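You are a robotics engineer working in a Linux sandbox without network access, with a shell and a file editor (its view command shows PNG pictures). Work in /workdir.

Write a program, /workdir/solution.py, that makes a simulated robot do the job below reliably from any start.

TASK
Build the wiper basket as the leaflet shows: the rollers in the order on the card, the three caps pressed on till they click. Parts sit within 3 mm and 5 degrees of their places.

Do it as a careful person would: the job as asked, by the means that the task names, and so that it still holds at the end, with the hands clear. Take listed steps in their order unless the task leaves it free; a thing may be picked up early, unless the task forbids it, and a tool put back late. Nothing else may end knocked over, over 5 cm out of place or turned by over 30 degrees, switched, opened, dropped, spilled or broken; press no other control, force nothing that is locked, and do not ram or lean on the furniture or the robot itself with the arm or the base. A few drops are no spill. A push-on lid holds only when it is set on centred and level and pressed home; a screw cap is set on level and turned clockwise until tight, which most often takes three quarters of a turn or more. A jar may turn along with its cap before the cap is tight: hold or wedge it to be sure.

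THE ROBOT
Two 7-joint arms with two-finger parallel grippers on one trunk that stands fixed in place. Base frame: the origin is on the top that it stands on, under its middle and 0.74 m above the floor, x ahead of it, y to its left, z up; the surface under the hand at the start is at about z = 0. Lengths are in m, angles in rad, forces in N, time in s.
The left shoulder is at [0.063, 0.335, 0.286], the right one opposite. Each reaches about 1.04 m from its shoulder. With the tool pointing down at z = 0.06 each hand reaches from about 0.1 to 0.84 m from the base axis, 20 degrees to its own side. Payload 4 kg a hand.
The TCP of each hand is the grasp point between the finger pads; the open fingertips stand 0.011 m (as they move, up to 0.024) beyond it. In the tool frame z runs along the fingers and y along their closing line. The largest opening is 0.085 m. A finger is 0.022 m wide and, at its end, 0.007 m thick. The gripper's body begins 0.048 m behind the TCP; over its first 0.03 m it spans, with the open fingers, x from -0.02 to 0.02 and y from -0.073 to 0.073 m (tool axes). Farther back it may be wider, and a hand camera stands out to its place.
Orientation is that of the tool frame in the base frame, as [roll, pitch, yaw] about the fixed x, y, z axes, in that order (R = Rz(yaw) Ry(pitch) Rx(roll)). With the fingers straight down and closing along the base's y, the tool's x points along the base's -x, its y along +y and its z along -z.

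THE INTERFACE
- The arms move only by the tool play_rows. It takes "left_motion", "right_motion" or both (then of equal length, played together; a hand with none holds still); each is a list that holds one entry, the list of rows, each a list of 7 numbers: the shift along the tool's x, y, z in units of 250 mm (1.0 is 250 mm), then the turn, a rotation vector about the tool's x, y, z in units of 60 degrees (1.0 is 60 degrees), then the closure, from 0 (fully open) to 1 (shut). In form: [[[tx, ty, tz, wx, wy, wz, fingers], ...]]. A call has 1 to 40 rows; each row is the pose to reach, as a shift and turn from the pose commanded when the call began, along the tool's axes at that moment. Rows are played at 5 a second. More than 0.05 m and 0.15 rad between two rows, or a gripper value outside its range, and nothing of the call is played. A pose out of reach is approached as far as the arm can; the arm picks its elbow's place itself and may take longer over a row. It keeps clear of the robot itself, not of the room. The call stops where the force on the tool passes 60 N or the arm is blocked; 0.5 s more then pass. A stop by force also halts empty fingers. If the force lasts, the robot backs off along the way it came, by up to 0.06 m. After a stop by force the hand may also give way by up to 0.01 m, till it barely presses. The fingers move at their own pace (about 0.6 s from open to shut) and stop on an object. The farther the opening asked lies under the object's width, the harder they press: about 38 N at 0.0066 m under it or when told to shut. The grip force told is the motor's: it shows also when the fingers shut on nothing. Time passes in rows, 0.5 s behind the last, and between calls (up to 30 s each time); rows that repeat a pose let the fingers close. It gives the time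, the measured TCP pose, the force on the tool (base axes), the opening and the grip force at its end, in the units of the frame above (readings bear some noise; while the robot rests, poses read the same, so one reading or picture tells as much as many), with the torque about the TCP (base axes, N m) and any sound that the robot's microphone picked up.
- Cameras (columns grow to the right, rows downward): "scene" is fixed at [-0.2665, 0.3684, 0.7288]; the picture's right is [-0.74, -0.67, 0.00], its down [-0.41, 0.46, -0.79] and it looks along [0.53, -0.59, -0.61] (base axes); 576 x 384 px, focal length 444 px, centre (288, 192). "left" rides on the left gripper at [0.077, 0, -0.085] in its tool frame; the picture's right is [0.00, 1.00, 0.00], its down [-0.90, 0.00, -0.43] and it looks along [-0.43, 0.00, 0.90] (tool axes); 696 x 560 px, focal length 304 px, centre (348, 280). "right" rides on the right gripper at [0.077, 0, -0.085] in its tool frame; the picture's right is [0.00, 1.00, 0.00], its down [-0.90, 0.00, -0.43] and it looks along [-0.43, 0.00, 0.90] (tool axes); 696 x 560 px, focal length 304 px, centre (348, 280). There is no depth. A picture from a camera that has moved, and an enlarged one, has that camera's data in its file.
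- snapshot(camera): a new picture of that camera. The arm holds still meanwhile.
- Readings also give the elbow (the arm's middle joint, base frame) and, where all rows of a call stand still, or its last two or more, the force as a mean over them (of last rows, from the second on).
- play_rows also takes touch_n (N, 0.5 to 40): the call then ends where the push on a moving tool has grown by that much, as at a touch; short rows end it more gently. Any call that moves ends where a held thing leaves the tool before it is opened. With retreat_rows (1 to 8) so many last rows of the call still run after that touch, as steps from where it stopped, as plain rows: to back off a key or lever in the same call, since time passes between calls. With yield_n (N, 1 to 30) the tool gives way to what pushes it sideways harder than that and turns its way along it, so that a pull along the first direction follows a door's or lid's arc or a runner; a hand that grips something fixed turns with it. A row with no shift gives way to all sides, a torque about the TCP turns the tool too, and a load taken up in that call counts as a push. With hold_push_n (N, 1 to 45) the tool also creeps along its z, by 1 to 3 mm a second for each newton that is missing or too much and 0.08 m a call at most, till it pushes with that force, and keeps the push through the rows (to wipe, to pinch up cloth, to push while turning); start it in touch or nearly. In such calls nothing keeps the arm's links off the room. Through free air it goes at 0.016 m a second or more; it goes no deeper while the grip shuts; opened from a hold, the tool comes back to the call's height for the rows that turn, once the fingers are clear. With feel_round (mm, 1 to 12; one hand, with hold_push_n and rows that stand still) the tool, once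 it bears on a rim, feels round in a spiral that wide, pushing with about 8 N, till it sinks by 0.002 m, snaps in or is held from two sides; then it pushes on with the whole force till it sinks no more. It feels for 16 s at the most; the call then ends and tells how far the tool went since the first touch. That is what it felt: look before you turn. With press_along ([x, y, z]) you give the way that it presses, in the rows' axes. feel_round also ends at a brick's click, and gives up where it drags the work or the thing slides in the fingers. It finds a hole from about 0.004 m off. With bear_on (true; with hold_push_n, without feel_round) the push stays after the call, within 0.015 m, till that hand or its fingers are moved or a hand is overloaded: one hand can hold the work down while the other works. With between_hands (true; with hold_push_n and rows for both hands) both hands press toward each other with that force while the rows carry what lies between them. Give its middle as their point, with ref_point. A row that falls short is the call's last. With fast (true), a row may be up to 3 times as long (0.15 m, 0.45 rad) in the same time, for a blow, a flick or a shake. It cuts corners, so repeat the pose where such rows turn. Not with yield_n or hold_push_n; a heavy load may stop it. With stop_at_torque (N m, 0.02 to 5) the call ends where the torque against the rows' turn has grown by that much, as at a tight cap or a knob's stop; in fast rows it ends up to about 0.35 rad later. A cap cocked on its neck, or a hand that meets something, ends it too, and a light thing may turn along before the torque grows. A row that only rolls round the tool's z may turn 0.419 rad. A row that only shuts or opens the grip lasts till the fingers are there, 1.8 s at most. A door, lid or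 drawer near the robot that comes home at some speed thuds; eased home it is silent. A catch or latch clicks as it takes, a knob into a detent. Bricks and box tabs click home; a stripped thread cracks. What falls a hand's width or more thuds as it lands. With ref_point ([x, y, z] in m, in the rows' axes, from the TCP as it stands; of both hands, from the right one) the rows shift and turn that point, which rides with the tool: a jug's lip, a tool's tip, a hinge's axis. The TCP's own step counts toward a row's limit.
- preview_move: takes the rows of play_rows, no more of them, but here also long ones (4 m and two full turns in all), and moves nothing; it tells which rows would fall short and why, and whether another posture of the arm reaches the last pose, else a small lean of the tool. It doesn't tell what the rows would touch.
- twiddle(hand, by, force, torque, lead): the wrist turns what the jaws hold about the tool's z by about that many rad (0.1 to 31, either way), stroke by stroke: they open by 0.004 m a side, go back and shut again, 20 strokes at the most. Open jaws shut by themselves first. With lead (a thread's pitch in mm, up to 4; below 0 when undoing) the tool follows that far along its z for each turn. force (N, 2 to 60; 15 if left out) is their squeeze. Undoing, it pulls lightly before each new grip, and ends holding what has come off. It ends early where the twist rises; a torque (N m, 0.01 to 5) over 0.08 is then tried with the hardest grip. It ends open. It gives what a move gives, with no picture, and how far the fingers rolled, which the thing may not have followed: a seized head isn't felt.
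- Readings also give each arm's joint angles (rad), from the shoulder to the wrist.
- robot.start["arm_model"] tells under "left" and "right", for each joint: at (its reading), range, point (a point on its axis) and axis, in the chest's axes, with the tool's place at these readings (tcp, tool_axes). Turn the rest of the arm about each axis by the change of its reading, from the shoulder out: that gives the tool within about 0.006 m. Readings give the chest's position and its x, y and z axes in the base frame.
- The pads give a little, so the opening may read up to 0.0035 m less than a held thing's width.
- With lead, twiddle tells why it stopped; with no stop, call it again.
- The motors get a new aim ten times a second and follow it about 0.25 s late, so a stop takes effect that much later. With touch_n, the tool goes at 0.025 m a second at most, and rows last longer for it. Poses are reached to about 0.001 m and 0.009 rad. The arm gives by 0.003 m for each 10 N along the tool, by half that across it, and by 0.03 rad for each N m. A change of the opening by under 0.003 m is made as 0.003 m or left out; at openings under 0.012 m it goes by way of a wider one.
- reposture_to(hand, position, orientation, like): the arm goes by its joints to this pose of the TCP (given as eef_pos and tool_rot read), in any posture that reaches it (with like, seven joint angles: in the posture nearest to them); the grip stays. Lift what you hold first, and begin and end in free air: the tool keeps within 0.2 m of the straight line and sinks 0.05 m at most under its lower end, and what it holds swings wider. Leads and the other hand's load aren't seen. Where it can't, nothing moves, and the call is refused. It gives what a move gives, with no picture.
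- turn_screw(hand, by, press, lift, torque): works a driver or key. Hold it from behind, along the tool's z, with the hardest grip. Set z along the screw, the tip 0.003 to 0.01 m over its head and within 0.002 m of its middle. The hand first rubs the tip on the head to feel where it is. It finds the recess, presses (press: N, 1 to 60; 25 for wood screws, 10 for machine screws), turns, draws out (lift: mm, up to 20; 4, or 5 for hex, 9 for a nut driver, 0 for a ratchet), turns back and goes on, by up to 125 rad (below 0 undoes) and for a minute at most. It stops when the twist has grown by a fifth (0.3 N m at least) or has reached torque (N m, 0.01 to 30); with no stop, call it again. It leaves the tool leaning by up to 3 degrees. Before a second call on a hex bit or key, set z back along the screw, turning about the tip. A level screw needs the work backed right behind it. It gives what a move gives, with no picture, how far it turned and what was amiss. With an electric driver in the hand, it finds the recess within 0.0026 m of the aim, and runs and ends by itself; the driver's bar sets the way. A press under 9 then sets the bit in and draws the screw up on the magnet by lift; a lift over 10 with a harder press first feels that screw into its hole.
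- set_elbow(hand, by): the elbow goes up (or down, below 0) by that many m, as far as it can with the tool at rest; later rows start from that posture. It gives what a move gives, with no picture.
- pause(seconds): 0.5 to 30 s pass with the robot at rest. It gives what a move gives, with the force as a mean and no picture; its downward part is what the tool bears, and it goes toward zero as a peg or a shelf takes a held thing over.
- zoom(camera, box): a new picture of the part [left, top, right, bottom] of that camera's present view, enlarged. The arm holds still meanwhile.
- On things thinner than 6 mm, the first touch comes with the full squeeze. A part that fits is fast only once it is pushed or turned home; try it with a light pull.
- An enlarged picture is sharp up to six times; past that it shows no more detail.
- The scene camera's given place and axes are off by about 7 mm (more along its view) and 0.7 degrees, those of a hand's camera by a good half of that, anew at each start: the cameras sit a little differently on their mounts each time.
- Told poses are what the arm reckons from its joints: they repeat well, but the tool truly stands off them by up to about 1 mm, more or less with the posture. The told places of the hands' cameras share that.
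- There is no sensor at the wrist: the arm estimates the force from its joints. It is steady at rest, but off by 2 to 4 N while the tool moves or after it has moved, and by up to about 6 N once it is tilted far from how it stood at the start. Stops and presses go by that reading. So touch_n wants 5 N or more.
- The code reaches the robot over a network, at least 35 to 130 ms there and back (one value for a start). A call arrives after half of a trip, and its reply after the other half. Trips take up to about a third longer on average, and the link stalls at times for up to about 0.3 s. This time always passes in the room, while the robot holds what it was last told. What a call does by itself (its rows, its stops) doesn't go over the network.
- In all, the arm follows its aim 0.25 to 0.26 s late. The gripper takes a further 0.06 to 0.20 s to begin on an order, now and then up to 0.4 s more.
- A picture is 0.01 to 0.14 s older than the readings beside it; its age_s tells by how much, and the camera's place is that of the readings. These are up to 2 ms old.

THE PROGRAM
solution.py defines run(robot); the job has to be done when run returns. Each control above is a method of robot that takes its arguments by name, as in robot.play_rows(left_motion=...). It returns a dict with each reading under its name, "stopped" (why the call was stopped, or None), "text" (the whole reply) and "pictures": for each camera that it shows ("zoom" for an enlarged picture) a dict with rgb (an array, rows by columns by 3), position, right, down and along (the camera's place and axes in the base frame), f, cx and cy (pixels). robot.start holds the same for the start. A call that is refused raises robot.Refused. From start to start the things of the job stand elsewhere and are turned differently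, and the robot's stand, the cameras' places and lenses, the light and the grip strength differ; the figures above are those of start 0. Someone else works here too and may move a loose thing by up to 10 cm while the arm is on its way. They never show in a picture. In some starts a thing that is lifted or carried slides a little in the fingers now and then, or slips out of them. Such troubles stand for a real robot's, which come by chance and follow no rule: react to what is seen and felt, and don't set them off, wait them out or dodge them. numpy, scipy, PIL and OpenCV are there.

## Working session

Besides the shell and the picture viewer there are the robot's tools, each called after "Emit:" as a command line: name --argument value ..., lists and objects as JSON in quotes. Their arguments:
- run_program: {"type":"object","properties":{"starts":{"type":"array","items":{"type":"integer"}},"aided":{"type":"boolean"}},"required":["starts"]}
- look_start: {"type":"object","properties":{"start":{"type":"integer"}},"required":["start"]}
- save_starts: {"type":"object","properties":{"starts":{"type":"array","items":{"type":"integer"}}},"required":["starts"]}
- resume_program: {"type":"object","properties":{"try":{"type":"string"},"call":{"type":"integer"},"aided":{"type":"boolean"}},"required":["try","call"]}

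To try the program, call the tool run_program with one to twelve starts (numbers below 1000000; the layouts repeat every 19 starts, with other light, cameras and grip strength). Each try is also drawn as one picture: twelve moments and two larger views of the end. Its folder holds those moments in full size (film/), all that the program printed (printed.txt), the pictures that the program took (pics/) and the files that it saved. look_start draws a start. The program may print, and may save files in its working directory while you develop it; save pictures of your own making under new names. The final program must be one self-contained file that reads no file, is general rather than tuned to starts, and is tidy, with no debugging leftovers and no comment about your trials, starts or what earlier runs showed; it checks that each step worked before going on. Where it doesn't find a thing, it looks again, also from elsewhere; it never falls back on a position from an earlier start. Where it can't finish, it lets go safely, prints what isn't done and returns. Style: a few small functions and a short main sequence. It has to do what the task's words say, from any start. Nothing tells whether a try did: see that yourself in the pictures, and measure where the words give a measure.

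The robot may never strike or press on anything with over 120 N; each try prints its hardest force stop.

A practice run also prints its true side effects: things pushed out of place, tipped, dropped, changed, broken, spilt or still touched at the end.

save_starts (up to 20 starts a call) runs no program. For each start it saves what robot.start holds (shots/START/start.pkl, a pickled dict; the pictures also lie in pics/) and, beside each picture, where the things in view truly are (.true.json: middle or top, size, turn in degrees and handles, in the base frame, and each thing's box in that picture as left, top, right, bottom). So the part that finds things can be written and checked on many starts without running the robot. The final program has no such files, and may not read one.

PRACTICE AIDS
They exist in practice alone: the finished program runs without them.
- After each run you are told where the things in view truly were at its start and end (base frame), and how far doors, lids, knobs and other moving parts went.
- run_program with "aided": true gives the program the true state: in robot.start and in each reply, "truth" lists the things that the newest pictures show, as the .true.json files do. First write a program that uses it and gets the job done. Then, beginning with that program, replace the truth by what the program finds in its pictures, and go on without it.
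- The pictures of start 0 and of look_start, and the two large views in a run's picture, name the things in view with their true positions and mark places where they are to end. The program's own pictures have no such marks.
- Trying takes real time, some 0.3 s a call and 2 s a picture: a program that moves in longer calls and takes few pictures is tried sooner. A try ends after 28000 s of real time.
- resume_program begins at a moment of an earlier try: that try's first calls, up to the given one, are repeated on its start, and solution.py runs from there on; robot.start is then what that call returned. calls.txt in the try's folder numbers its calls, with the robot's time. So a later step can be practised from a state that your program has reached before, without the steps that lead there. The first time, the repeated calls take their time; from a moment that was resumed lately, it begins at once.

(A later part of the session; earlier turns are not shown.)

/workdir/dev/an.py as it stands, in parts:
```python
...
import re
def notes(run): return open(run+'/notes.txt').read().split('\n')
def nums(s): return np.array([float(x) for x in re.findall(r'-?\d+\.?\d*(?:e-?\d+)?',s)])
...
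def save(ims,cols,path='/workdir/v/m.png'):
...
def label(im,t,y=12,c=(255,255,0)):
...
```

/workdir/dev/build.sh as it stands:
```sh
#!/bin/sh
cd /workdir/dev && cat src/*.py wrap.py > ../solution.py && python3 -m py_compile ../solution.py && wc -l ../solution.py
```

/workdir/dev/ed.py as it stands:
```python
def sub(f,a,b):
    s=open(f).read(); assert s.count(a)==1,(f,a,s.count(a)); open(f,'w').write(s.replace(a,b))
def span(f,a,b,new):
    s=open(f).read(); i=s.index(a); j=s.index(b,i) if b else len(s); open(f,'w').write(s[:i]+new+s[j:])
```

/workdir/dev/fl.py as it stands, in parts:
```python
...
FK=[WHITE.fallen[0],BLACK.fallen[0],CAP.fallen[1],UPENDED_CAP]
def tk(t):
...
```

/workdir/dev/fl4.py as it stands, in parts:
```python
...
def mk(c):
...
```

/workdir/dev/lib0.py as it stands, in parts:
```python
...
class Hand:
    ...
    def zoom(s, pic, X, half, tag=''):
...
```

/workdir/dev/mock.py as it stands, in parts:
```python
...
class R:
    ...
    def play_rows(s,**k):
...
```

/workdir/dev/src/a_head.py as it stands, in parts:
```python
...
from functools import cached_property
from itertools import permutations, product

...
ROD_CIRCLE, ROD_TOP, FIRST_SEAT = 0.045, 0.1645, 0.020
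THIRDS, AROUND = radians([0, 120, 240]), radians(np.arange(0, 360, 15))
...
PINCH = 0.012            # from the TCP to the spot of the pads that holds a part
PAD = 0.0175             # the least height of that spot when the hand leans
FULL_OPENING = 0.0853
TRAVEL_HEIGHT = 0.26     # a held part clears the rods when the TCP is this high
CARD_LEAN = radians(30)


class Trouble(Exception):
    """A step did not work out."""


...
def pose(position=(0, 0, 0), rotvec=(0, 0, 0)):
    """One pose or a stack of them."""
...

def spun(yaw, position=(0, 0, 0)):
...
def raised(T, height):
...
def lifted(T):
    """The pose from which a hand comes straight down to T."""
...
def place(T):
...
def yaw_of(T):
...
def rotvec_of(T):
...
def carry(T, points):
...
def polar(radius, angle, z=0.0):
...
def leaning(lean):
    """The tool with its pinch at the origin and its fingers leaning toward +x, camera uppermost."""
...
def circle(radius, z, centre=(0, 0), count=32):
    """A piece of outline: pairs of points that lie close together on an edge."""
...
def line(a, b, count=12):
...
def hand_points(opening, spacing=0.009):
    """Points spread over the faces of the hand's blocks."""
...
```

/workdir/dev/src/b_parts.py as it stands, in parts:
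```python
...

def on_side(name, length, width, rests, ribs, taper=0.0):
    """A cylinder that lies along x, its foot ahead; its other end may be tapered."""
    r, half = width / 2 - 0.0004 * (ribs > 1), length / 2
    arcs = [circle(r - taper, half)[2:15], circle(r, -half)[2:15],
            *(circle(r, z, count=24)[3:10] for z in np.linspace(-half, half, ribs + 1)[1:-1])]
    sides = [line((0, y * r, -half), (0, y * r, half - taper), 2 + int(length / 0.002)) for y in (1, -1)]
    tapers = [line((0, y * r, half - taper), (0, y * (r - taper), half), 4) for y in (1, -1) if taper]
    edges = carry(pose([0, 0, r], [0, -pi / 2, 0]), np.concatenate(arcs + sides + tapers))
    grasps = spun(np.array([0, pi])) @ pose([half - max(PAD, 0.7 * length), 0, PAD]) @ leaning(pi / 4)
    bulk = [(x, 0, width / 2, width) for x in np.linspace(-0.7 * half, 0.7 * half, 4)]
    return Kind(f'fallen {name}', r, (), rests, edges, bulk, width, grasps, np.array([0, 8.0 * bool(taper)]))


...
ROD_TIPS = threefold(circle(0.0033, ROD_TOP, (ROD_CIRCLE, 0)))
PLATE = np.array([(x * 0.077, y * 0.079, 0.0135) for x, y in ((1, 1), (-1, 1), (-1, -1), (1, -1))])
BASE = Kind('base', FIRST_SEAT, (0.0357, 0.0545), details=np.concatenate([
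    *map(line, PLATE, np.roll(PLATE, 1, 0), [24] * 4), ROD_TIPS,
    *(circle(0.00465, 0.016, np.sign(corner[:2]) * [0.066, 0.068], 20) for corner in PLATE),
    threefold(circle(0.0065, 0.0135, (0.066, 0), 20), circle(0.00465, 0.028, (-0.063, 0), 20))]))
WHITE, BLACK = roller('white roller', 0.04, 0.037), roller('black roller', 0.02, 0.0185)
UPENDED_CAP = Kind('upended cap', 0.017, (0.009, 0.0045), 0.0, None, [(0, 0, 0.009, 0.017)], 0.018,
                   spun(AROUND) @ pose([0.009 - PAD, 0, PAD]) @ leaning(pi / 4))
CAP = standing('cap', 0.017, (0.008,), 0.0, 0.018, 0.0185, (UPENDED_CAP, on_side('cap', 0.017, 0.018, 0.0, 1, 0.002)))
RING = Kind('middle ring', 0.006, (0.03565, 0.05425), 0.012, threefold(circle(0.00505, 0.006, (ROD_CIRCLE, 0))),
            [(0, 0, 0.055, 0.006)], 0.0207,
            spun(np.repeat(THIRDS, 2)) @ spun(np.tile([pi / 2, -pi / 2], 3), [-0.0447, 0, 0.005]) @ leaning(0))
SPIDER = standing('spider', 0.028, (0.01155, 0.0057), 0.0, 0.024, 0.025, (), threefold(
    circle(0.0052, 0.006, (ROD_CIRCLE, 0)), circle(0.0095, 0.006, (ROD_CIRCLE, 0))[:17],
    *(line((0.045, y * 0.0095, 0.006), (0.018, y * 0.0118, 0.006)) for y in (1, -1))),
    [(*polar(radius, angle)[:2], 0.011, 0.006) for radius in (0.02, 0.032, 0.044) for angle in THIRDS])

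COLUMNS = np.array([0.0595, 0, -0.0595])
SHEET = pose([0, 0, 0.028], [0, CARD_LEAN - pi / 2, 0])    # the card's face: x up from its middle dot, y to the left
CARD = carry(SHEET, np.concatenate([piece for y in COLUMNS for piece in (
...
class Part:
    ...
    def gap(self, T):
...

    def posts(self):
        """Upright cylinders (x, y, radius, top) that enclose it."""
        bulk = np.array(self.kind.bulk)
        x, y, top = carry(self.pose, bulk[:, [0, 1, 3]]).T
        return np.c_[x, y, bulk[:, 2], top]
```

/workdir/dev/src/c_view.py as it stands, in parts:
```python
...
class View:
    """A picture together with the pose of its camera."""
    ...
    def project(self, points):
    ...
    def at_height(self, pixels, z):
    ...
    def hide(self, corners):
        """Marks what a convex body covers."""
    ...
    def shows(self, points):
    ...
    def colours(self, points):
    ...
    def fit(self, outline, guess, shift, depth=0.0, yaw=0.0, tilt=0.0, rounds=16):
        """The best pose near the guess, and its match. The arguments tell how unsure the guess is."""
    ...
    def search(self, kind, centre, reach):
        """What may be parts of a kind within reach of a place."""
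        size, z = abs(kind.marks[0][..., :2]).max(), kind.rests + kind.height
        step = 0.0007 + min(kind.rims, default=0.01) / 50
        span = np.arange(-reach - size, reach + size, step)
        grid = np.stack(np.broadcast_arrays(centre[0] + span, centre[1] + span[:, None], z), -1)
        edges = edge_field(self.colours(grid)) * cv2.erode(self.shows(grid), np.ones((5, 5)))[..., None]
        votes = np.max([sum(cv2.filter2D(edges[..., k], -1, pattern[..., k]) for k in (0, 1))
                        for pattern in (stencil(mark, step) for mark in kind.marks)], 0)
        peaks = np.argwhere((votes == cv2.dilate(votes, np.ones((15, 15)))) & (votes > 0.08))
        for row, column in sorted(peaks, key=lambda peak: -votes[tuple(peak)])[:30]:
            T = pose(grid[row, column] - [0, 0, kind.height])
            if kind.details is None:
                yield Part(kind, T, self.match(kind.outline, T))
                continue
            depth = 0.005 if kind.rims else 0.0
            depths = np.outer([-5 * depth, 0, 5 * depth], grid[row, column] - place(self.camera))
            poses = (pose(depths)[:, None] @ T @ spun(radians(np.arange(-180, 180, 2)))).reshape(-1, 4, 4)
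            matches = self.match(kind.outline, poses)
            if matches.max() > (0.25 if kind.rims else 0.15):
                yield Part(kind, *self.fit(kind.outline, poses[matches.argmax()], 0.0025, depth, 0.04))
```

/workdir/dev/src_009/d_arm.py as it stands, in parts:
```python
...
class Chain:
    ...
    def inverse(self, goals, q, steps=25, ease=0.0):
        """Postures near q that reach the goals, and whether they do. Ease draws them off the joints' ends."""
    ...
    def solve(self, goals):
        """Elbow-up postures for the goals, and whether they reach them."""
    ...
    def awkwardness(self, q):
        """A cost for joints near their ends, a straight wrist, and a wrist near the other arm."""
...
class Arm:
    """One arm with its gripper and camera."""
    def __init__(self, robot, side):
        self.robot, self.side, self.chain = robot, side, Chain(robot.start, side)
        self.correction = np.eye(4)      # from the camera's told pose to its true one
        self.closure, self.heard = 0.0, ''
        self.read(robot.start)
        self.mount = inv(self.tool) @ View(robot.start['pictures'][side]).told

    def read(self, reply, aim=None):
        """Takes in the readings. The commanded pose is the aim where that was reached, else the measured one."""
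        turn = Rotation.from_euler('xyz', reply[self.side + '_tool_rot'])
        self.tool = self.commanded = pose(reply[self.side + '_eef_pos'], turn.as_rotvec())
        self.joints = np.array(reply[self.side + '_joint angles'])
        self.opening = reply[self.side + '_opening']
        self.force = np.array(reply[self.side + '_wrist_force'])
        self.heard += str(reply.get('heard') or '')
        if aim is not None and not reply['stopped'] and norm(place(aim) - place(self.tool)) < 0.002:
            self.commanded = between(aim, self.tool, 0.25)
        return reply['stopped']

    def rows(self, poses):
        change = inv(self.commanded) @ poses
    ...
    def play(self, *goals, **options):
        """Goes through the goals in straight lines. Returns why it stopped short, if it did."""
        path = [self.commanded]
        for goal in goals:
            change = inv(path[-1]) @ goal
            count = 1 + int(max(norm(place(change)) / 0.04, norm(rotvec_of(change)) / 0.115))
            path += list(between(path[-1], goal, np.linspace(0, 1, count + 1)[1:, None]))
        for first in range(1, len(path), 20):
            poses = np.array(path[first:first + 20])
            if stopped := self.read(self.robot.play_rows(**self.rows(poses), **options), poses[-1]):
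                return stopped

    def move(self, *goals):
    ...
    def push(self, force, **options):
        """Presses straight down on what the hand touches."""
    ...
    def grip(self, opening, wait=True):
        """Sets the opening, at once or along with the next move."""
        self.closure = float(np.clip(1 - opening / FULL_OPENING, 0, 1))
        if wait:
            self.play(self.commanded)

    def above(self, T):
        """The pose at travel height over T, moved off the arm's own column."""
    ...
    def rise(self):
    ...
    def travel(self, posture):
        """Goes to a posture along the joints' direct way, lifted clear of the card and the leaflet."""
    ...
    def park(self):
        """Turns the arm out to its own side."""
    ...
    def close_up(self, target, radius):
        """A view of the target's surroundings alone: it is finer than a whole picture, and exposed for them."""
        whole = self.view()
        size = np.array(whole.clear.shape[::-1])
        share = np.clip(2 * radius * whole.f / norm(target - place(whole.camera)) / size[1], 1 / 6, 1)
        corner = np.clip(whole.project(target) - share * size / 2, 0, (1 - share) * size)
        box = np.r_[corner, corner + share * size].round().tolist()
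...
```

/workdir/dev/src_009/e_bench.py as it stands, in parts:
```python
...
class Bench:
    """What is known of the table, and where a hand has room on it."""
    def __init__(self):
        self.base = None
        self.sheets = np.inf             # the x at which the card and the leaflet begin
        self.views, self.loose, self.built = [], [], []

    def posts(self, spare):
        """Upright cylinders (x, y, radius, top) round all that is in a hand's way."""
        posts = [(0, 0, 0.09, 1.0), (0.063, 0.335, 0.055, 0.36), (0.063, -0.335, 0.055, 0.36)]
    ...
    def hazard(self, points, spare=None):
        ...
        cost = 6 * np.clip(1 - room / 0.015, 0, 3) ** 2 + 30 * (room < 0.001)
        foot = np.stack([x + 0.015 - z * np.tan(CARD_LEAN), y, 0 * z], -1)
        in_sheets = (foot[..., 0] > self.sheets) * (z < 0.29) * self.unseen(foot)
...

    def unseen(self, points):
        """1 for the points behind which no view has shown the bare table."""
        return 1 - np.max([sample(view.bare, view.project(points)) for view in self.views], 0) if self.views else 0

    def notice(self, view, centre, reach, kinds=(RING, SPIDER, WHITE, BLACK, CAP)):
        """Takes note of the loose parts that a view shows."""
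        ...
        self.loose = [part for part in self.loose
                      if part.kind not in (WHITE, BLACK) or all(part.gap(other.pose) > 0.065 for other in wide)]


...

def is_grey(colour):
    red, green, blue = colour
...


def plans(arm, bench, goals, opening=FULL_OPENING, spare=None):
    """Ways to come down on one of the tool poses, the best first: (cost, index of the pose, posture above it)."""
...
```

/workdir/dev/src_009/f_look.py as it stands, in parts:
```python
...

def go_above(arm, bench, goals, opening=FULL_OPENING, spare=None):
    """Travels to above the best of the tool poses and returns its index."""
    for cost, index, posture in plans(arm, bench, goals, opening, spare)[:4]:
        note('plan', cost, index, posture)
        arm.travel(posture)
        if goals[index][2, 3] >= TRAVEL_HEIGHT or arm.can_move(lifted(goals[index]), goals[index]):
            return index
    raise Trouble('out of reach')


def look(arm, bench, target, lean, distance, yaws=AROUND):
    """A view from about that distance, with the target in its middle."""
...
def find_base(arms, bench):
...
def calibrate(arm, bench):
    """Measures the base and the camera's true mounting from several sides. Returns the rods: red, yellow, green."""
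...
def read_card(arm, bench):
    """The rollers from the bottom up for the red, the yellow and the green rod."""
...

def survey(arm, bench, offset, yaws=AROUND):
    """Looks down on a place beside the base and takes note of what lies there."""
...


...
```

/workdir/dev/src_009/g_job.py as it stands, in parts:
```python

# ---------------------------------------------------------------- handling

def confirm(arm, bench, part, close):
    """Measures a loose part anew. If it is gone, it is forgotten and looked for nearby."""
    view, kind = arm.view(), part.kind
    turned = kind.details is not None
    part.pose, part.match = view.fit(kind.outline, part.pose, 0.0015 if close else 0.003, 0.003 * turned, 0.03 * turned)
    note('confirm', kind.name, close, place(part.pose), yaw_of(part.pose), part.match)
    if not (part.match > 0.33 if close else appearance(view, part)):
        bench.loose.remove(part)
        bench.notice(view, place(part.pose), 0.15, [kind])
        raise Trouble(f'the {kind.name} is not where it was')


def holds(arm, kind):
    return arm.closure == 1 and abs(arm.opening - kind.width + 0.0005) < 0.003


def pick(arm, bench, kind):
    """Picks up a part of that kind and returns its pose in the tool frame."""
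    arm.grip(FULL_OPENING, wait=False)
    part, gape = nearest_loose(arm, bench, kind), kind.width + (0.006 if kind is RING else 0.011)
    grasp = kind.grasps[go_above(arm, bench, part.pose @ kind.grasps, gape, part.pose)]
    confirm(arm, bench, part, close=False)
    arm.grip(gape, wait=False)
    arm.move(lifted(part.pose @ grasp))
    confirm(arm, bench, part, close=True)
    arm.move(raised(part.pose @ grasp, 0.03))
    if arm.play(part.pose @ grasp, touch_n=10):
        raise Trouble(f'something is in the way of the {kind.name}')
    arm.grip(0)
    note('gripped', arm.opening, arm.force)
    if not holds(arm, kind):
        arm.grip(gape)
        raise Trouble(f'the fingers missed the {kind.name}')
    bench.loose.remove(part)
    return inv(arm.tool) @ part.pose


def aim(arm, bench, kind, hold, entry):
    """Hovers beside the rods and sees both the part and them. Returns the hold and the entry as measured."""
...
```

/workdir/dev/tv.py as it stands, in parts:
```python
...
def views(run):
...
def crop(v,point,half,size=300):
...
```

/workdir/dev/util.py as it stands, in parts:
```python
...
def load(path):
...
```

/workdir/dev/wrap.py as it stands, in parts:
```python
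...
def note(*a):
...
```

```bash
cd /workdir/dev; grep -h " press " ../runs/009_start5[026]/notes.txt | cut -c1-120 | head -5; python3 - <<'E'
from ed import *
# ---- arm
f='src/d_arm.py'
sub(f,"""        self.closure, self.heard = 0.0, ''
        self.read(robot.start)
        self.mount = inv(self.tool) @ View(robot.start['pictures'][side]).told
""","""        self.closure, self.heard = 0.0, ''
        self.held = None                 # the part in the fingers, with its pose in the tool frame
        self.read(robot.start)
        self.lens = View(robot.start['pictures'][side])
        self.mount = inv(self.tool) @ self.lens.told
""")
sub(f,"""        self.force = np.array(reply[self.side + '_wrist_force'])
""","""        self.force = np.array(reply[self.side + '_wrist_force'])
        if self.held and self.opening < self.held.kind.width / 2:
            self.held = None
""")
sub(f,"""            if stopped := self.read(self.robot.play_rows(**self.rows(poses), **options), poses[-1]):
                return stopped
""","""            try:
                reply = self.robot.play_rows(**self.rows(poses), **options)
            except self.robot.Refused as refusal:
                return str(refusal)
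            if stopped := self.read(reply, poses[-1]):
                return stopped
            if 'leant on' in reply['text']:
                return f'the {self.side} arm brushed something'
""")
sub(f,"""        if wait:
            self.play(self.commanded)
""","""        self.held = None
        if wait:
            self.play(self.commanded)
""")
span(f,"        whole = self.view()\n",None,"""        lens, size = self.lens, np.array(self.lens.clear.shape[::-1])
        lens.camera = self.tool @ self.mount @ self.correction
        share = np.clip(2 * radius * lens.f / norm(target - place(lens.camera)) / size[1], 1 / 6, 1)
        corner = np.clip(lens.project(target) - share * size / 2, 0, (1 - share) * size)
        box = np.r_[corner, corner + share * size].round().tolist()
        picture = self.robot.zoom(camera=self.side, box=box)['pictures']['zoom']
        scale = min(1, 1.5 * lens.f / picture['f'])
        rgb = cv2.resize(picture['rgb'], None, fx=scale, fy=scale, interpolation=cv2.INTER_AREA)
        return self.view({**picture, 'rgb': rgb, **{key: picture[key] * scale for key in ('f', 'cx', 'cy')}})
""")
# ---- parts
f='src/b_parts.py'
sub(f,"""
COLUMNS =""","""UPRIGHT = RING, SPIDER, WHITE, BLACK, CAP
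TUMBLED = pose([0, 0, PAD]) @ leaning(-pi / 4)    # the tool sets a fallen part down turned by a right angle

COLUMNS =""")
# ---- bench
f='src/e_bench.py'
span(f,"        self.views, self.loose, self.built = [], [], []","\n    def posts","""        self.views, self.loose, self.built = [], [], []
        self.goals, self.failed = [], []     # the tool poses that were chosen, and those that led to trouble
        self.tiles = cycle(TILES)
""")
span(f,"        foot = np.stack([x + 0.015","\n    def unseen","""        for margin, weight in ((0.018, 0.05), (0.004, 1.0)):
            foot = np.stack([x + margin - z * np.tan(CARD_LEAN), y, 0 * z], -1)
            cost += np.minimum(weight * ((foot[..., 0] > self.sheets) * (z < 0.29) * self.unseen(foot)).sum(1), 60)
        return cost + ((0.01 * (z < 0.13) + 0.04 * (z < 0.05) + 0.1 * (z < 0.015)) * self.unseen(points)).sum(1)
""")
span(f,"    def notice(","def is_grey",'''    def notice(self, view, centre, reach, kinds):
        """Takes note of the loose parts that a view shows."""
        for kind in kinds:
            for part in sorted(view.search(kind, centre, reach), key=lambda part: part.match):
                if 0.085 < part.gap(self.base) < 0.65 and looks_right(view, part):
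                    self.loose = [old for old in self.loose if old.kind is not kind or old.gap(part.pose) > 0.015]
                    if kind in (RING, SPIDER) or all(old.gap(part.pose) > 0.018 for old in self.loose):
                        self.loose.append(part)
        wide = [part for part in self.loose if part.kind in (RING, SPIDER)]
        self.loose = [part for part in self.loose
                      if part in wide or part.kind is CAP or all(part.gap(other.pose) > 0.06 for other in wide)]


def looks_right(view, part):
    """Whether a supposed part has the outline and the colour of its kind."""
    kind = part.kind
    if kind in (RING, SPIDER):
        return part.match > 0.55
    if view.shows(carry(part.pose, polar(0.017, AROUND, kind.height))).min() < 1:
        return False
    return kind is standing_kind(view, part) if kind.rims else lies_there(view, part)


def standing_kind(view, part):
    """The kind of roller or cap whose end face this looks like, if any."""
    core, face, beside = (view.colours(carry(part.pose, polar(radius, AROUND, part.kind.height))) + 1
                          for radius in (0.002, 0.0075, 0.017))
    if np.percentile(face @ [-1, 0, 1], 70) - max(0, np.median(beside @ [-1, 0, 1])) > 30:
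        return None if part.match < 0.55 else CAP if core.mean() > face.mean() else UPENDED_CAP
    even = evenness(face) > 0.8
    core, face, beside = np.median([core, face, beside], 1)
    contrast = face.mean() / beside.mean()
    if not (even and is_grey(face)):
        return None
    if contrast < 0.95 or face[1] < 150 or not (face[1] > 208 or is_grey(beside)):
        return BLACK if part.match > 0.47 else None
    least = 0.35 if contrast < 1.15 else 0.55        # on a bright tray only the bore has an edge
    return WHITE if part.match > least and core.mean() < 0.62 * face.mean() else None


def lies_there(view, part):
    """Whether a supposed part on its side shows its ribs and ends, and its colour between them."""
    kind = part.kind
    ridge = kind.details[abs(kind.details[:, 0, 1]) < 0.7 * kind.height]
    body = view.colours(carry(part.pose, ridge[:, 0] * [0.75, 1, 1])) + 1
    red, green, blue = np.median(body, 0)
    if view.match(ridge, part.pose) < 0.3 or evenness(body) < 0.37:
        return False
    if kind in CAP.fallen:
        return part.match > 0.47 and blue - red > 45
    return is_grey((red, green, blue)) and (green > 140 if kind in WHITE.fallen else green < 85 and part.match > 0.33)


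def evenness(colours):
    return np.divide(*np.percentile(colours.mean(1), [15, 85]))


''')
span(f,"def plans(",None,'''def plans(arm, bench, goals, opening, spare, tolls):
    """Ways to come down on one of the tool poses, the best first: (cost, index of the pose, posture above it)."""
    tops, lows, points = arm.above(goals), lifted(goals), hand_points(opening)
    path = [(tops + lows) / 2, lows, goals]
    postures, works = arm.chain.solve(tops)
    q, strain = postures, arm.chain.awkwardness(postures)
    for stage in path:
        q, reached = arm.chain.inverse(stage, q, 10)
        works, strain = works & reached, np.maximum(strain, arm.chain.awkwardness(q))
    hazard = np.max([bench.hazard(carry(stage, points), spare) for stage in path[::2]], 0)
    repeats = sum(norm((goals - failed) * [1, 1, 1, 15], axis=(1, 2)) < 0.6 for failed in bench.failed)
    cost = strain + hazard + tolls + 4 * repeats + 0.5 * abs(postures - arm.joints).max(1)
    return [(cost[k], k, postures[k]) for k in np.argsort(cost) if works[k]]
''')
f='src/a_head.py'
sub(f,"import permutations, product","import cycle, permutations, product")
sub(f,"CARD_LEAN = radians(30)\n","""CARD_LEAN = radians(30)
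TILES = [(x + shift, y + shift, 0) for shift in (0, 0.1) for y in (0, -0.22, 0.22, -0.44, 0.44, -0.66)
         for x in (-0.19, 0.03)]      # where the table is searched, from the base
""")
# ---- looking
f='src/f_look.py'
sub(f,"def go_above(arm, bench, goals, opening=FULL_OPENING, spare=None):","def go_above(arm, bench, goals, opening=FULL_OPENING, spare=None, tolls=0):")
sub(f,"plans(arm, bench, goals, opening, spare)[:4]:","plans(arm, bench, goals, opening, spare, tolls)[:4]:")
sub(f,"        arm.travel(posture)\n","        bench.goals.append(goals[index])\n        arm.travel(posture)\n")
span(f,"def survey(",None,'''def survey(arm, bench, target, wanted=None, yaws=AROUND):
    """Looks down on a place and takes note of what lies there. A wanted kind is looked for fallen over, too."""
    with suppress(Trouble):
        bench.views.append(look(arm, bench, target, 13, 0.42 if wanted else 0.46, yaws))
        bench.notice(bench.views[-1], place(bench.views[-1].camera), 0.3, UPRIGHT)
        if wanted:
            view = arm.close_up(target, 0.14)
            view.hide(carry(bench.base, np.r_[PLATE, polar(0.057, AROUND, ROD_TOP)]))
            bench.notice(view, target, 0.17, UPRIGHT + wanted.fallen)
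    note('loose', ' '.join('%s(%.0f,%.0f)%.2f' % (''.join(w[0] for w in p.kind.name.split()[:2]), *(1000 * place(p.pose)[:2]), p.match) for p in bench.loose))


def find_loose(arm, bench, kind):
    """A loose part of that kind, upright if there is one. The table is searched if none is known."""
    for _ in range(len(TILES) + 1):
        if known := [part for part in bench.loose if part.kind in (kind, *kind.fallen)]:
            return min(known, key=lambda part: (part.kind is not kind, part.gap(bench.base)))
        survey(arm, bench, place(bench.base) + next(bench.tiles), kind)
    raise Trouble(f'no further {kind.name} is to be seen')
''')
open('src/g_job.py','w').write('''

# ---------------------------------------------------------------- handling

def confirm(arm, bench, part, close):
    """Measures a loose part anew from above. If it is gone, it is forgotten."""
    kind, unsure = part.kind, 0.0015 if close else 0.003
    view = arm.close_up(place(part.pose), 0.08)
    part.pose, part.match = view.fit(kind.outline, part.pose, unsure, depth=0.003 * (kind in (RING, SPIDER)),
                                     yaw=0.04 * (kind.details is not None))
    note('confirm', kind.name, close, place(part.pose), yaw_of(part.pose), part.match)
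    if not (part.match > (0.33 if kind.rims else 0.2) if close else looks_right(view, part)):
        bench.loose.remove(part)
        raise Trouble(f'the {kind.name} is not where it was')


def pick(arm, bench, part):
    """Takes hold of a loose part."""
    kind, gape = part.kind, part.kind.width + (0.006 if part.kind is RING else 0.011)
    arm.grip(FULL_OPENING, wait=False)
    grasp = kind.grasps[go_above(arm, bench, part.pose @ kind.grasps, gape, part.pose, kind.tolls)]
    confirm(arm, bench, part, close=False)
    arm.grip(gape, wait=False)
    arm.move(lifted(part.pose @ grasp))
    confirm(arm, bench, part, close=True)
    bench.loose.remove(part)
    arm.move(raised(part.pose @ grasp, 0.03))
    if arm.play(part.pose @ grasp, touch_n=10):
        if norm(place(arm.tool) - place(part.pose @ grasp)) > 0.008:
            raise Trouble(f'something is in the way of the {kind.name}')
        arm.move(raised(arm.tool, 0.001))
    arm.grip(0)
    note('gripped', arm.opening, arm.force)
    if abs(arm.opening - kind.width + 0.0005) > 0.003:
        arm.grip(gape)
        raise Trouble(f'the fingers missed the {kind.name}')
    arm.held = Part(kind, inv(arm.tool) @ part.pose)


def set_down(arm, bench):
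    """Sets the held part on a bare spot of the table, and a fallen one on its foot."""
    kind, tool = arm.held.kind, inv(arm.held.pose) if arm.held.kind in UPRIGHT else TUMBLED
    spots = place(bench.base) + [(x, y, 0) for x in np.arange(-0.2, 0.1, 0.04) for y in np.arange(-0.4, 0.41, 0.04)]
    patch = np.concatenate([polar(radius, AROUND, 0.003) for radius in (0.015, 0.035, 0.055)])
    crowding = bench.hazard(spots[:, None] + patch) + 3 * norm(spots - place(arm.tool), axis=1)
    goals = (spun(AROUND[::2], spots[np.argsort(crowding)[:16], None]) @ tool).reshape(-1, 4, 4)
    goal = goals[go_above(arm, bench, goals, kind.width + 0.011, tolls=np.repeat(np.sort(crowding)[:16], 12))]
    arm.move(lifted(goal), raised(goal, 0.03))
    arm.play(raised(goal, -0.008), touch_n=8)
    note('set down', place(goal), place(arm.tool) - place(goal), arm.force)
    arm.grip(kind.width + 0.02)


def aim(arm, bench, entry):
    """Hovers beside the rods and sees both them and the held part. Returns the entry as measured."""
    held, kind = arm.held, arm.held.kind
    goal = raised(entry, 0.012) @ inv(held.pose)
    back = goal[:3, 0] * [1, 1, 0]
    arm.move(pose(-0.025 * back / norm(back)) @ goal)
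    view, turned = arm.view(), kind.details is not None
    outline = np.concatenate([circle(0.007, 0.017), circle(0.009, 0.015)] if kind is CAP else
                             [kind.outline] if turned else [kind.outline, circle(0.00455, 0.001)])
    unsure = np.array([0.001, 0.002, 0.02 * turned, 0.02 * (kind is not CAP)])
    firm, slid = (view.fit(outline, arm.tool @ held.pose, *(scale * unsure), rounds=25) for scale in (1, 4))
    found, match = slid if slid[1] > firm[1] + 0.1 else firm
    base, seen = view.fit(np.concatenate([BASE.outline, ROD_TIPS, ROD_TIPS]), bench.base, 0.0006)
    change = inv(arm.tool @ held.pose) @ found
    note('aim', match, (1000 * place(change)).round(1), np.degrees(rotvec_of(change)).round(1), 'base', seen, (1000 * (place(base) - place(bench.base)))[:2].round(2), arm.opening, 'fits', firm[1], slid[1])
    if match < 0.35:
        raise Trouble(f'the {kind.name} sits badly in the fingers')
    held.pose = inv(arm.tool) @ found
    return base @ inv(bench.base) @ entry


def put(arm, bench, seat):
    """Threads the held part onto its rod or rods, lowers it to its seat and lets go."""
    held, kind = arm.held, arm.held.kind
    seats = seat @ spun(AROUND if kind.details is None else THIRDS)
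    short = 0.058 - (seat @ inv(held.pose) @ pose([0, 0, PINCH]))[2, 3]    # lower down the rod would meet the camera
    short *= short > 0.004
    arm.rise()
    seat = seats[go_above(arm, bench, raised(seats, short) @ inv(held.pose), kind.width + 0.008, seat)]
    entry = aim(arm, bench, raised(seat, ROD_TOP - seat[2, 3]))
    lowest = raised(entry, seat[2, 3] - ROD_TOP + (short or -0.006)) @ inv(held.pose)

    def foot():
        return (arm.tool @ held.pose)[2, 3]

    arm.move(raised(entry, 0.004) @ inv(held.pose))
    touched = arm.play(lowest, touch_n=12)
    note('lowered', (1000 * (place(arm.tool @ held.pose) - place(seat))).round(1), short, bool(touched))
    if arm.held and foot() > seat[2, 3] + short + 0.005:
        arm.push(10, feel_round=3)
        note('felt', (1000 * (place(arm.tool @ held.pose) - place(seat))).round(1))
        touched = arm.play(pose((place(arm.tool) - place(lowest)) * [1, 1, 0]) @ lowest, touch_n=15)
        note('lowered', (1000 * (place(arm.tool @ held.pose) - place(seat))).round(1), short, bool(touched))
    if foot() > (seat[2, 3] + short + 0.005 if arm.held else ROD_TOP - 0.005):
        raise Trouble(f'the {kind.name} did not go down to its seat')
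    felt = touched and arm.held
    arm.grip(kind.width + 0.008)
    with suppress(Trouble):
        arm.rise()
    if not felt:
        match = arm.close_up(place(seat), 0.08).fit(kind.outline, seat, 0.0007)[1]
        note('seated', match)
        if match < 0.25:
            raise Trouble(f'the {kind.name} is not to be seen on its seat')
    bench.built.append(Part(kind, seat))


def mount(arm, bench, kind, seat):
    """Brings one part to its seat. One that lay on its side or will not go on is set down and taken anew."""
    arm.heard, tries = '', 0
    for _ in range(14):
        part = None if arm.held else find_loose(arm, bench, kind)
        try:
            if part:
                pick(arm, bench, part)
            tries = 1 if part else tries + 1
            if arm.held.kind is kind and tries <= 2:
                return put(arm, bench, seat)
            set_down(arm, bench)
        except Trouble as trouble:
            note('TROUBLE', str(trouble)[:100])
            if 'left the tool' not in str(trouble):
                bench.failed.append(bench.goals[-1])
        if not arm.held:
            spot = place(arm.tool @ pose([0, 0, PINCH])) * [1, 1, 0]
            with suppress(Trouble):
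                arm.rise()
                arm.grip(FULL_OPENING, wait=False)
                survey(arm, bench, spot, kind)
    raise Trouble(f'the next {kind.name} could not be put in place')


def press(arm, bench, seat):
    """Presses a cap home with the closed fingertips, harder and harder until it clicks."""
    goals = raised(seat, CAP.height) @ spun(AROUND, [0, 0, 0.0245 - PINCH]) @ leaning(0)
    arm.grip(0, wait=False)
    goal = goals[go_above(arm, bench, goals, 0.0, seat)]
    arm.move(raised(goal, 0.01))
    arm.play(raised(goal, -0.006), touch_n=6)
    for force in (30, 45, 45):
        arm.push(force)
        note('press', force, (1000 * (place(arm.tool) - place(goal))).round(1), arm.force, arm.heard)
        if 'snap' in arm.heard:
            break
    else:
        arm.play(*(raised(goal, -depth) for depth in np.arange(0.002, 0.017, 0.002)))    # the arm gives: about 55 N
        note('press hard', arm.force, arm.heard)
    arm.rise()
    return 'snap' in arm.heard


# ---------------------------------------------------------------- the job

def steps(rods, order, base):
    """The parts and their seats, in the leaflet's order."""
    def tier(first, foot):
        for level in (0, 1):
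            for rod, rollers in zip(rods, order):
                yield rollers[first + level], raised(rod, foot + level * rollers[first].height)

    return [*tier(0, FIRST_SEAT), (RING, raised(base, 0.080)), *tier(2, 0.086), (SPIDER, raised(base, 0.146)),
            *((CAP, raised(rod, 0.152)) for rod in rods)]


def build(arm, bench):
    rods = calibrate(arm, bench)
    for aside in (0.27, 0, -0.3):
        survey(arm, bench, place(bench.base) + [-0.08, aside, 0], yaws=radians(np.arange(-30, 31, 15)))
    order = read_card(arm, bench)
    note([[k.name[0] for k in r] for r in order], [place(r).round(3) for r in rods])
    for kind, seat in steps(rods, order, bench.base):
        mount(arm, bench, kind, seat)
        if kind is CAP and not press(arm, bench, seat):
            print('Not done: a cap is on its rod but was not heard to click.')
    note('DONE')


def run(robot):
    arms, bench = [Arm(robot, side) for side in ('left', 'right')], Bench()
    try:
        bench.base = find_base(arms, bench)
        arms.sort(key=lambda arm: norm(arm.chain.foot - place(bench.base)))
        arms[1].park()
        build(arms[0], bench)
    except (Trouble, robot.Refused) as trouble:
        print(f'Not done: {trouble}. Only the first {len(bench.built)} of the 17 parts are on the base.')
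    with suppress(Trouble):
        if arms[0].held:
            set_down(arms[0], bench)
        arms[0].park()
''')
E
./build.sh
```

```text
[342] press 30 [ 0.7 -0.2  2.5] [-1.4 -1.7 12.3] 
[343] press 45 [ 0.4 -0.1  1.6] [-3.6 -4.  23.5] snap
[371] press 30 [0.1 0.6 2.7] [-1.1 -2.9 12.5] 
[372] press 45 [-0.1  0.9  1.4] [-2.7 -3.  22. ] snap
[400] press 30 [ 0.3 -0.2  1.4] [-1.3 -1.  14.8] snap
999 ../solution.py
```

```bash
cd /workdir/dev; python3 - <<'E'
from ed import *
f='src/d_arm.py'
sub(f,"""        if self.held and self.opening < self.held.kind.width / 2:
            self.held = None
""","")
sub(f,"""        return reply['stopped']

    def rows""","""        if self.held and self.opening < self.held.kind.width / 2:
            self.held = None
            return SLIPPED
        return reply['stopped']

    def rows""")
sub('src/a_head.py',"""

class Trouble""","""SLIPPED = 'the part slipped from the fingers'


class Trouble""")
f='src/e_bench.py'
sub(f,"if part in wide or part.kind is CAP or all(","if part.kind not in (WHITE, BLACK) or all(")
sub(f,"        self.goals, self.failed = [], []     # the tool poses that were chosen, and those that led to trouble\n","        self.chosen, self.failed = np.eye(4), []     # the tool pose last planned for, and those that led to trouble\n")
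sub('src/f_look.py',"bench.goals.append(goals[index])","bench.chosen = goals[index]")
f='src/g_job.py'
sub(f,"""            if 'left the tool' not in str(trouble):
                bench.failed.append(bench.goals[-1])""","""            if str(trouble) != SLIPPED:
                bench.failed.append(bench.chosen)""")
sub(f,"def aim(arm, bench, entry):","def aim(arm, bench, held, entry):")
sub(f,"""    held, kind = arm.held, arm.held.kind
    goal = raised(entry, 0.012) @ inv(held.pose)""","""    kind, goal = held.kind, raised(entry, 0.012) @ inv(held.pose)""")
sub(f,"aim(arm, bench, raised(seat","aim(arm, bench, held, raised(seat")
E
./build.sh; cat > fl8.py <<'E'
from fl4 import *
def one(c):
    v=mk(c); out=[]; b=Bench(); b.base=c['base']
    v.hide(carry(b.base,np.r_[PLATE,polar(.057,AROUND,ROD_TOP)]))
    ce=v.at_height(np.array([v.clear.shape[::-1]])/2,0)[0]; reach={'zoom':.15,'hover':.06}[c['mode']]
    b.notice(v,ce,reach,UPRIGHT+WHITE.fallen+BLACK.fallen+CAP.fallen); hit=[]
    for p in b.loose:
        if p.kind in UPRIGHT: continue
        d,t=min(((norm(np.array(t['centre'][:2])-place(p.pose)[:2]),t) for t in c['T']),key=lambda x:x[0],default=(1,None))
        lab='true' if d<.009 and tk(t) is p.kind else 'false'
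        if lab=='true': hit.append(t['centre'])
        P=place(p.pose)+[0,0,p.kind.height]; h=int(v.f*.025/norm(P-place(v.camera))); im=crop(v,P,h,110)
        q=(v.project(carry(p.pose,np.array([[.014,0,p.kind.height],[.022,0,p.kind.height]])))-v.project(P))*55/h+55
        cv2.line(im,*[tuple(x) for x in q.round().astype(int)],(255,0,0),2)
        out.append((p.kind.name,lab,label(im,f"{c['k']}{c['mode'][0]} {lab[0]} {p.kind.name[7:9]} {p.match:.2f}")))
    for t in c['T']:
        if tk(t) in FK and t['centre'] not in hit and v.shows(t['centre']+polar(.02,AROUND)).min()>.5:
            out.append((tk(t).name,'missed',label(crop(v,t['centre'],int(v.f*.025/norm(t['centre']-place(v.camera))),110),f"{c['k']}{c['mode'][0]} missed")))
    return out
if __name__=='__main__':
    from multiprocessing import Pool
    cv2.setNumThreads(1); C=pickle.load(open('flc.pkl','rb'))
    for k,c in enumerate(C): c['k']=k
    D=sum(Pool(2).map(one,C,1),[])
    from collections import Counter
    print(sorted(Counter(d[:2] for d in D).items()))
    save([d[2] for d in sorted(D,key=lambda d:(d[1],d[0])) if d[1]!='true' or d[0]=='fallen cap'],11)
E
time python3 fl8.py
```

```text
1000 ../solution.py
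[(('fallen black roller', 'missed'), 1), (('fallen black roller', 'true'), 14), (('fallen cap', 'missed'), 2), (('fallen cap', 'true'), 12), (('fallen white roller', 'false'), 12), (('fallen white roller', 'missed'), 6), (('fallen white roller', 'true'), 25), (('upended cap', 'missed'), 1), (('upended cap', 'true'), 3)]
real	4m57.822s
user	9m37.081s
sys	0m7.467s
```

View /workdir/v/m.png

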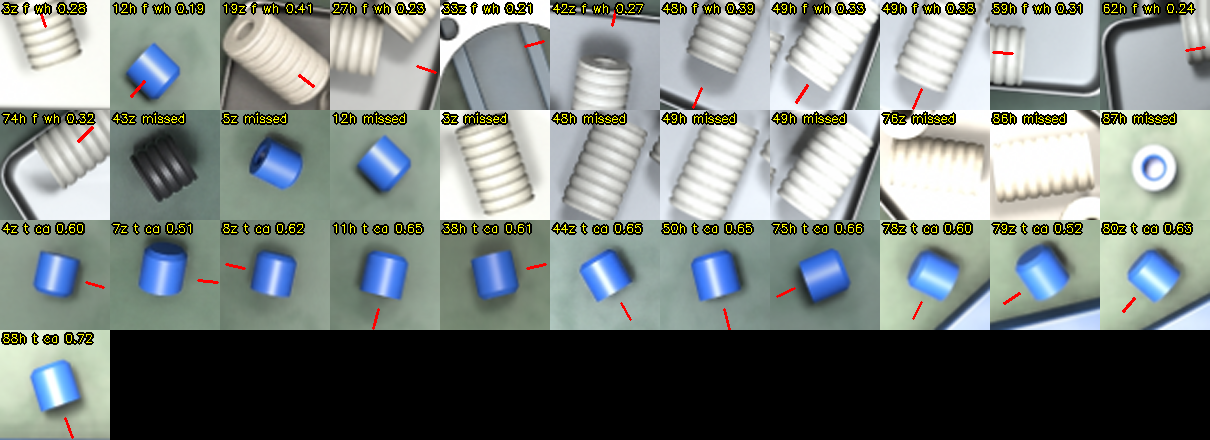

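```bash
cd /workdir/dev; python3 - <<'E'
from ed import *
f='src/b_parts.py'
span(f,"def on_side(","    grasps = spun(np.array([0, pi]))",'''def on_side(name, length, width, rests, ribs, taper=0.0):
    """A cylinder that lies along x, its foot ahead. It is ribbed, or else tapered at its head and shaded lengthwise."""
    r, half = width / 2 - 0.0004 * (ribs > 1), length / 2
    pieces = [circle(r - taper, half)[2:15], circle(r, -half)[2:15],
              *(circle(r, z, count=24)[3:10] for z in np.linspace(-half, half, ribs + 1)[1:-1]),
              *(line((0, y, -half), (0, y, half - taper), 2 + int(length / 0.002)) for y in (r, -r))]
    for side in (1, -1) if taper else ():
        pieces += [line((0, side * r, half - taper), (0, side * (r - taper), half), 4),
                   line(*polar(r, side * 0.6, np.array([-0.6, 0.6]) * half), 7)]
    edges = carry(pose([0, 0, r], [0, -pi / 2, 0]), np.concatenate(pieces))
''')
sub(f,"""        return np.c_[x, y, bulk[:, 2], top]
""","""        return np.c_[x, y, bulk[:, 2], top]

    def covers(self, other):
        posts = self.posts()
        return (norm(posts[:, :2] - place(other.pose)[:2], axis=1) < posts[:, 2] + 0.006).any()
""")
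f='src/e_bench.py'
span(f,"    def notice(","def looks_right",'''    def notice(self, view, centre, reach, kinds):
        """Takes note of the loose parts that a view shows. Of several in one place the likeliest is kept."""
        def rank(part):
            return part.kind in (RING, SPIDER), part.match

        for kind in kinds:
            for part in view.search(kind, centre, reach):
                if 0.085 < part.gap(self.base) < 0.65 and looks_right(view, part):
                    rivals = [old for old in self.loose if old.covers(part) or part.covers(old)]
                    if all(rank(part) > rank(old) for old in rivals):
                        self.loose = [old for old in self.loose if old not in rivals] + [part]


''')
sub(f,"""    if view.match(ridge, part.pose) < 0.3 or evenness(body) < 0.37:
        return False
    if kind in CAP.fallen:
        return part.match > 0.47 and blue - red > 45
    return is_grey((red, green, blue)) and (green > 140 if kind in WHITE.fallen else green < 85 and part.match > 0.33)
""","""    if min(part.match, view.match(ridge, part.pose)) < 0.3 or evenness(body) < 0.37:
        return False
    if kind in CAP.fallen:
        return part.match > 0.45 and blue - red > 45
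    return is_grey((red, green, blue)) and (green > 140 if kind in WHITE.fallen else green < 85)
""")
sub('fl8.py',"    ce=v.at","    if not any(tk(t) in FK for t in c['T']) and c['k']%2: return []\n    ce=v.at")
E
./build.sh; time python3 fl8.py
```

```text
1006 ../solution.py
[(('fallen black roller', 'false'), 1), (('fallen black roller', 'missed'), 1), (('fallen black roller', 'true'), 14), (('fallen cap', 'missed'), 1), (('fallen cap', 'true'), 13), (('fallen white roller', 'false'), 2), (('fallen white roller', 'missed'), 5), (('fallen white roller', 'true'), 26), (('upended cap', 'missed'), 1), (('upended cap', 'true'), 3)]
real	4m50.090s
user	9m24.224s
sys	0m5.090s
```

View /workdir/v/m.png

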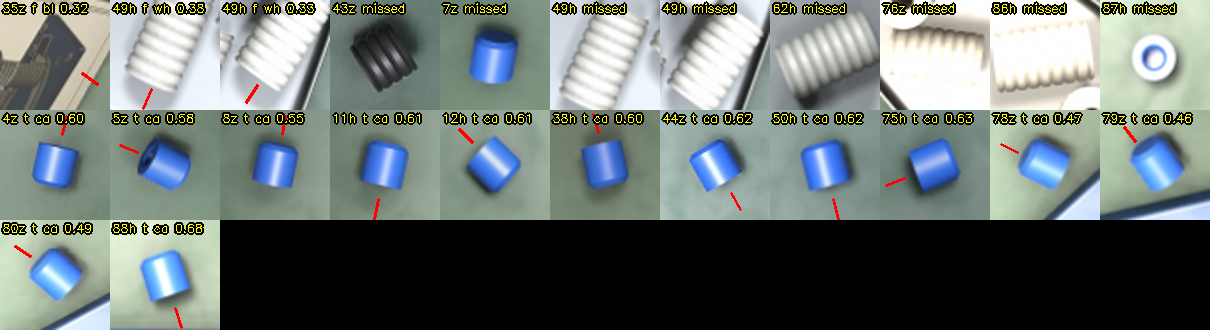

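```bash
cd /workdir/dev; python3 - <<'E'
from ed import *
span('src/c_view.py',"            depth = 0.005 if",None,'''            if kind.rims:
                poses = pose(np.outer([-0.025, 0, 0.025], grid[row, column] - place(self.camera)))[:, None] @ T @ turns
            else:
                poses = T @ turns @ pose(np.outer(np.arange(-4, 5), [0.0025, 0, 0]))[:, None]
            poses = poses.reshape(-1, 4, 4)
            matches = self.match(kind.outline, poses)
            for turn in (0, pi)[:2 - bool(kind.rims)] if matches.max() > 0.22 else ():
                guess = poses[matches.argmax()] @ spun(turn)
                yield Part(kind, *self.fit(kind.outline, guess, 0.002, 0.005 * bool(kind.rims), 0.03))
''')
sub('src/c_view.py',"        for row, column in sorted(peaks","        turns = spun(radians(np.arange(-180, 180, 2)))\n        for row, column in sorted(peaks")
f='src/g_job.py'
sub(f,"""        bench.loose.remove(part)
        raise Trouble(f'the {kind.name} is not where""","""        raise Trouble(f'the {kind.name} is not where""")
sub(f,"from above. If it is gone, it is forgotten.","from above.")
sub(f,"""    bench.loose.remove(part)
    arm.move(raised(part""","""    arm.move(raised(part""")
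sub(f,"""                pick(arm, bench, part)
""","""                try:
                    pick(arm, bench, part)
                finally:
                    bench.loose.remove(part)
""")
f='src/f_look.py'
sub(f,"""        note('plan', cost, index, posture)
""","""        note('plan', cost, index, posture)
        if cost > 80:
            break
""")
from an import *
for run in sorted(glob.glob('../runs/00[89]_start*')):
    N=notes(run)
    try: sh=next(nums(n.split('card')[1])[0] for n in N[::-1] if ' card ' in n)-0.016
    except StopIteration: continue
    P=[(nums(n.split('False')[1])[0]-sh,n.split()[2]) for n in N if ' confirm ' in n and 'False' in n]
    C=[nums(n.split('plan')[1])[0] for n in N if ' plan ' in n]
    print(run[-2:],'%.3f'%sh,'%.3f %s'%max(P),'cost %.0f'%max(C),end=' | ')
E
```

```text
38 0.448 -0.038 middle cost 23 | 39 0.474 -0.052 cap cost 21 | 40 0.473 -0.100 middle cost 22 | 41 0.469 -0.069 spider cost 19 | 42 0.463 -0.083 middle cost 22 | 43 0.512 -0.062 middle cost 19 | 44 0.501 -0.082 middle cost 23 | 45 0.468 -0.063 middle cost 20 | 46 0.481 -0.066 middle cost 17 | 47 0.515 -0.086 middle cost 42 | 48 0.462 -0.074 middle cost 18 | 49 0.473 -0.070 middle cost 18 | 50 0.503 -0.047 cap cost 40 | 51 0.507 -0.060 middle cost 44 | 52 0.508 -0.059 middle cost 19 | 54 0.522 -0.074 middle cost 21 | 55 0.529 -0.076 middle cost 20 | 56 0.467 -0.075 cap cost 22 | 61 0.464 0.056 cap cost 20 | 63 0.502 -0.046 cap cost 24 | 65 0.483 -0.076 cap cost 18 | 68 0.472 -0.037 cap cost 19 | 
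```

```bash
cd /workdir/dev; python3 - <<'E'
from an import *
from collections import defaultdict
S=defaultdict(list)
for run in sorted(glob.glob('../runs/009_start*')):
    N=notes(run); kind=''
    for i,n in enumerate(N):
        if ' confirm ' in n: kind=n.split()[2]
        if ' plan ' in n:
            nx=next((m for m in N[i+1:] if m and m.split()[1] not in('drift','EVENT')),'x end').split()
            key=(nx[1][:8],nx[2] if nx[1]=='confirm' else kind if nx[1] in('aim','press') else '')
            c=nums(n.split('plan')[1])[0]; S[key].append(c)
            if c>25: print(run[-2:],n[:20],key)
for k,v in sorted(S.items()): print(k,len(v),np.percentile(v,[0,50,90,100]).round(0))
E
```

```text
50 [12] plan 39.5593 2  ('base', '')
51 [12] plan 43.9311 2  ('base', '')
('TROUBLE', '') 1 [2. 2. 2. 2.]
('Tracebac', '') 1 [0. 0. 0. 0.]
('aim', 'black') 59 [0. 2. 5. 7.]
('aim', 'cap') 24 [3. 5. 5. 6.]
('aim', 'middle') 10 [2. 2. 3. 3.]
('aim', 'spider') 9 [1. 2. 3. 3.]
('aim', 'white') 59 [0. 2. 4. 5.]
('base', '') 62 [ 0.  1.  3. 44.]
('card', '') 10 [0. 1. 1. 1.]
('confirm', 'black') 66 [ 8. 15. 20. 23.]
('confirm', 'cap') 30 [ 1.  3. 22. 24.]
('confirm', 'middle') 10 [6. 7. 8. 9.]
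('confirm', 'spider') 9 [1. 3. 4. 5.]
('confirm', 'white') 64 [ 3.  7.  9. 13.]
('loose', '') 43 [0. 1. 2. 6.]
('plan', '') 9 [0. 1. 3. 3.]
('press', 'cap') 24 [0. 0. 1. 1.]
```

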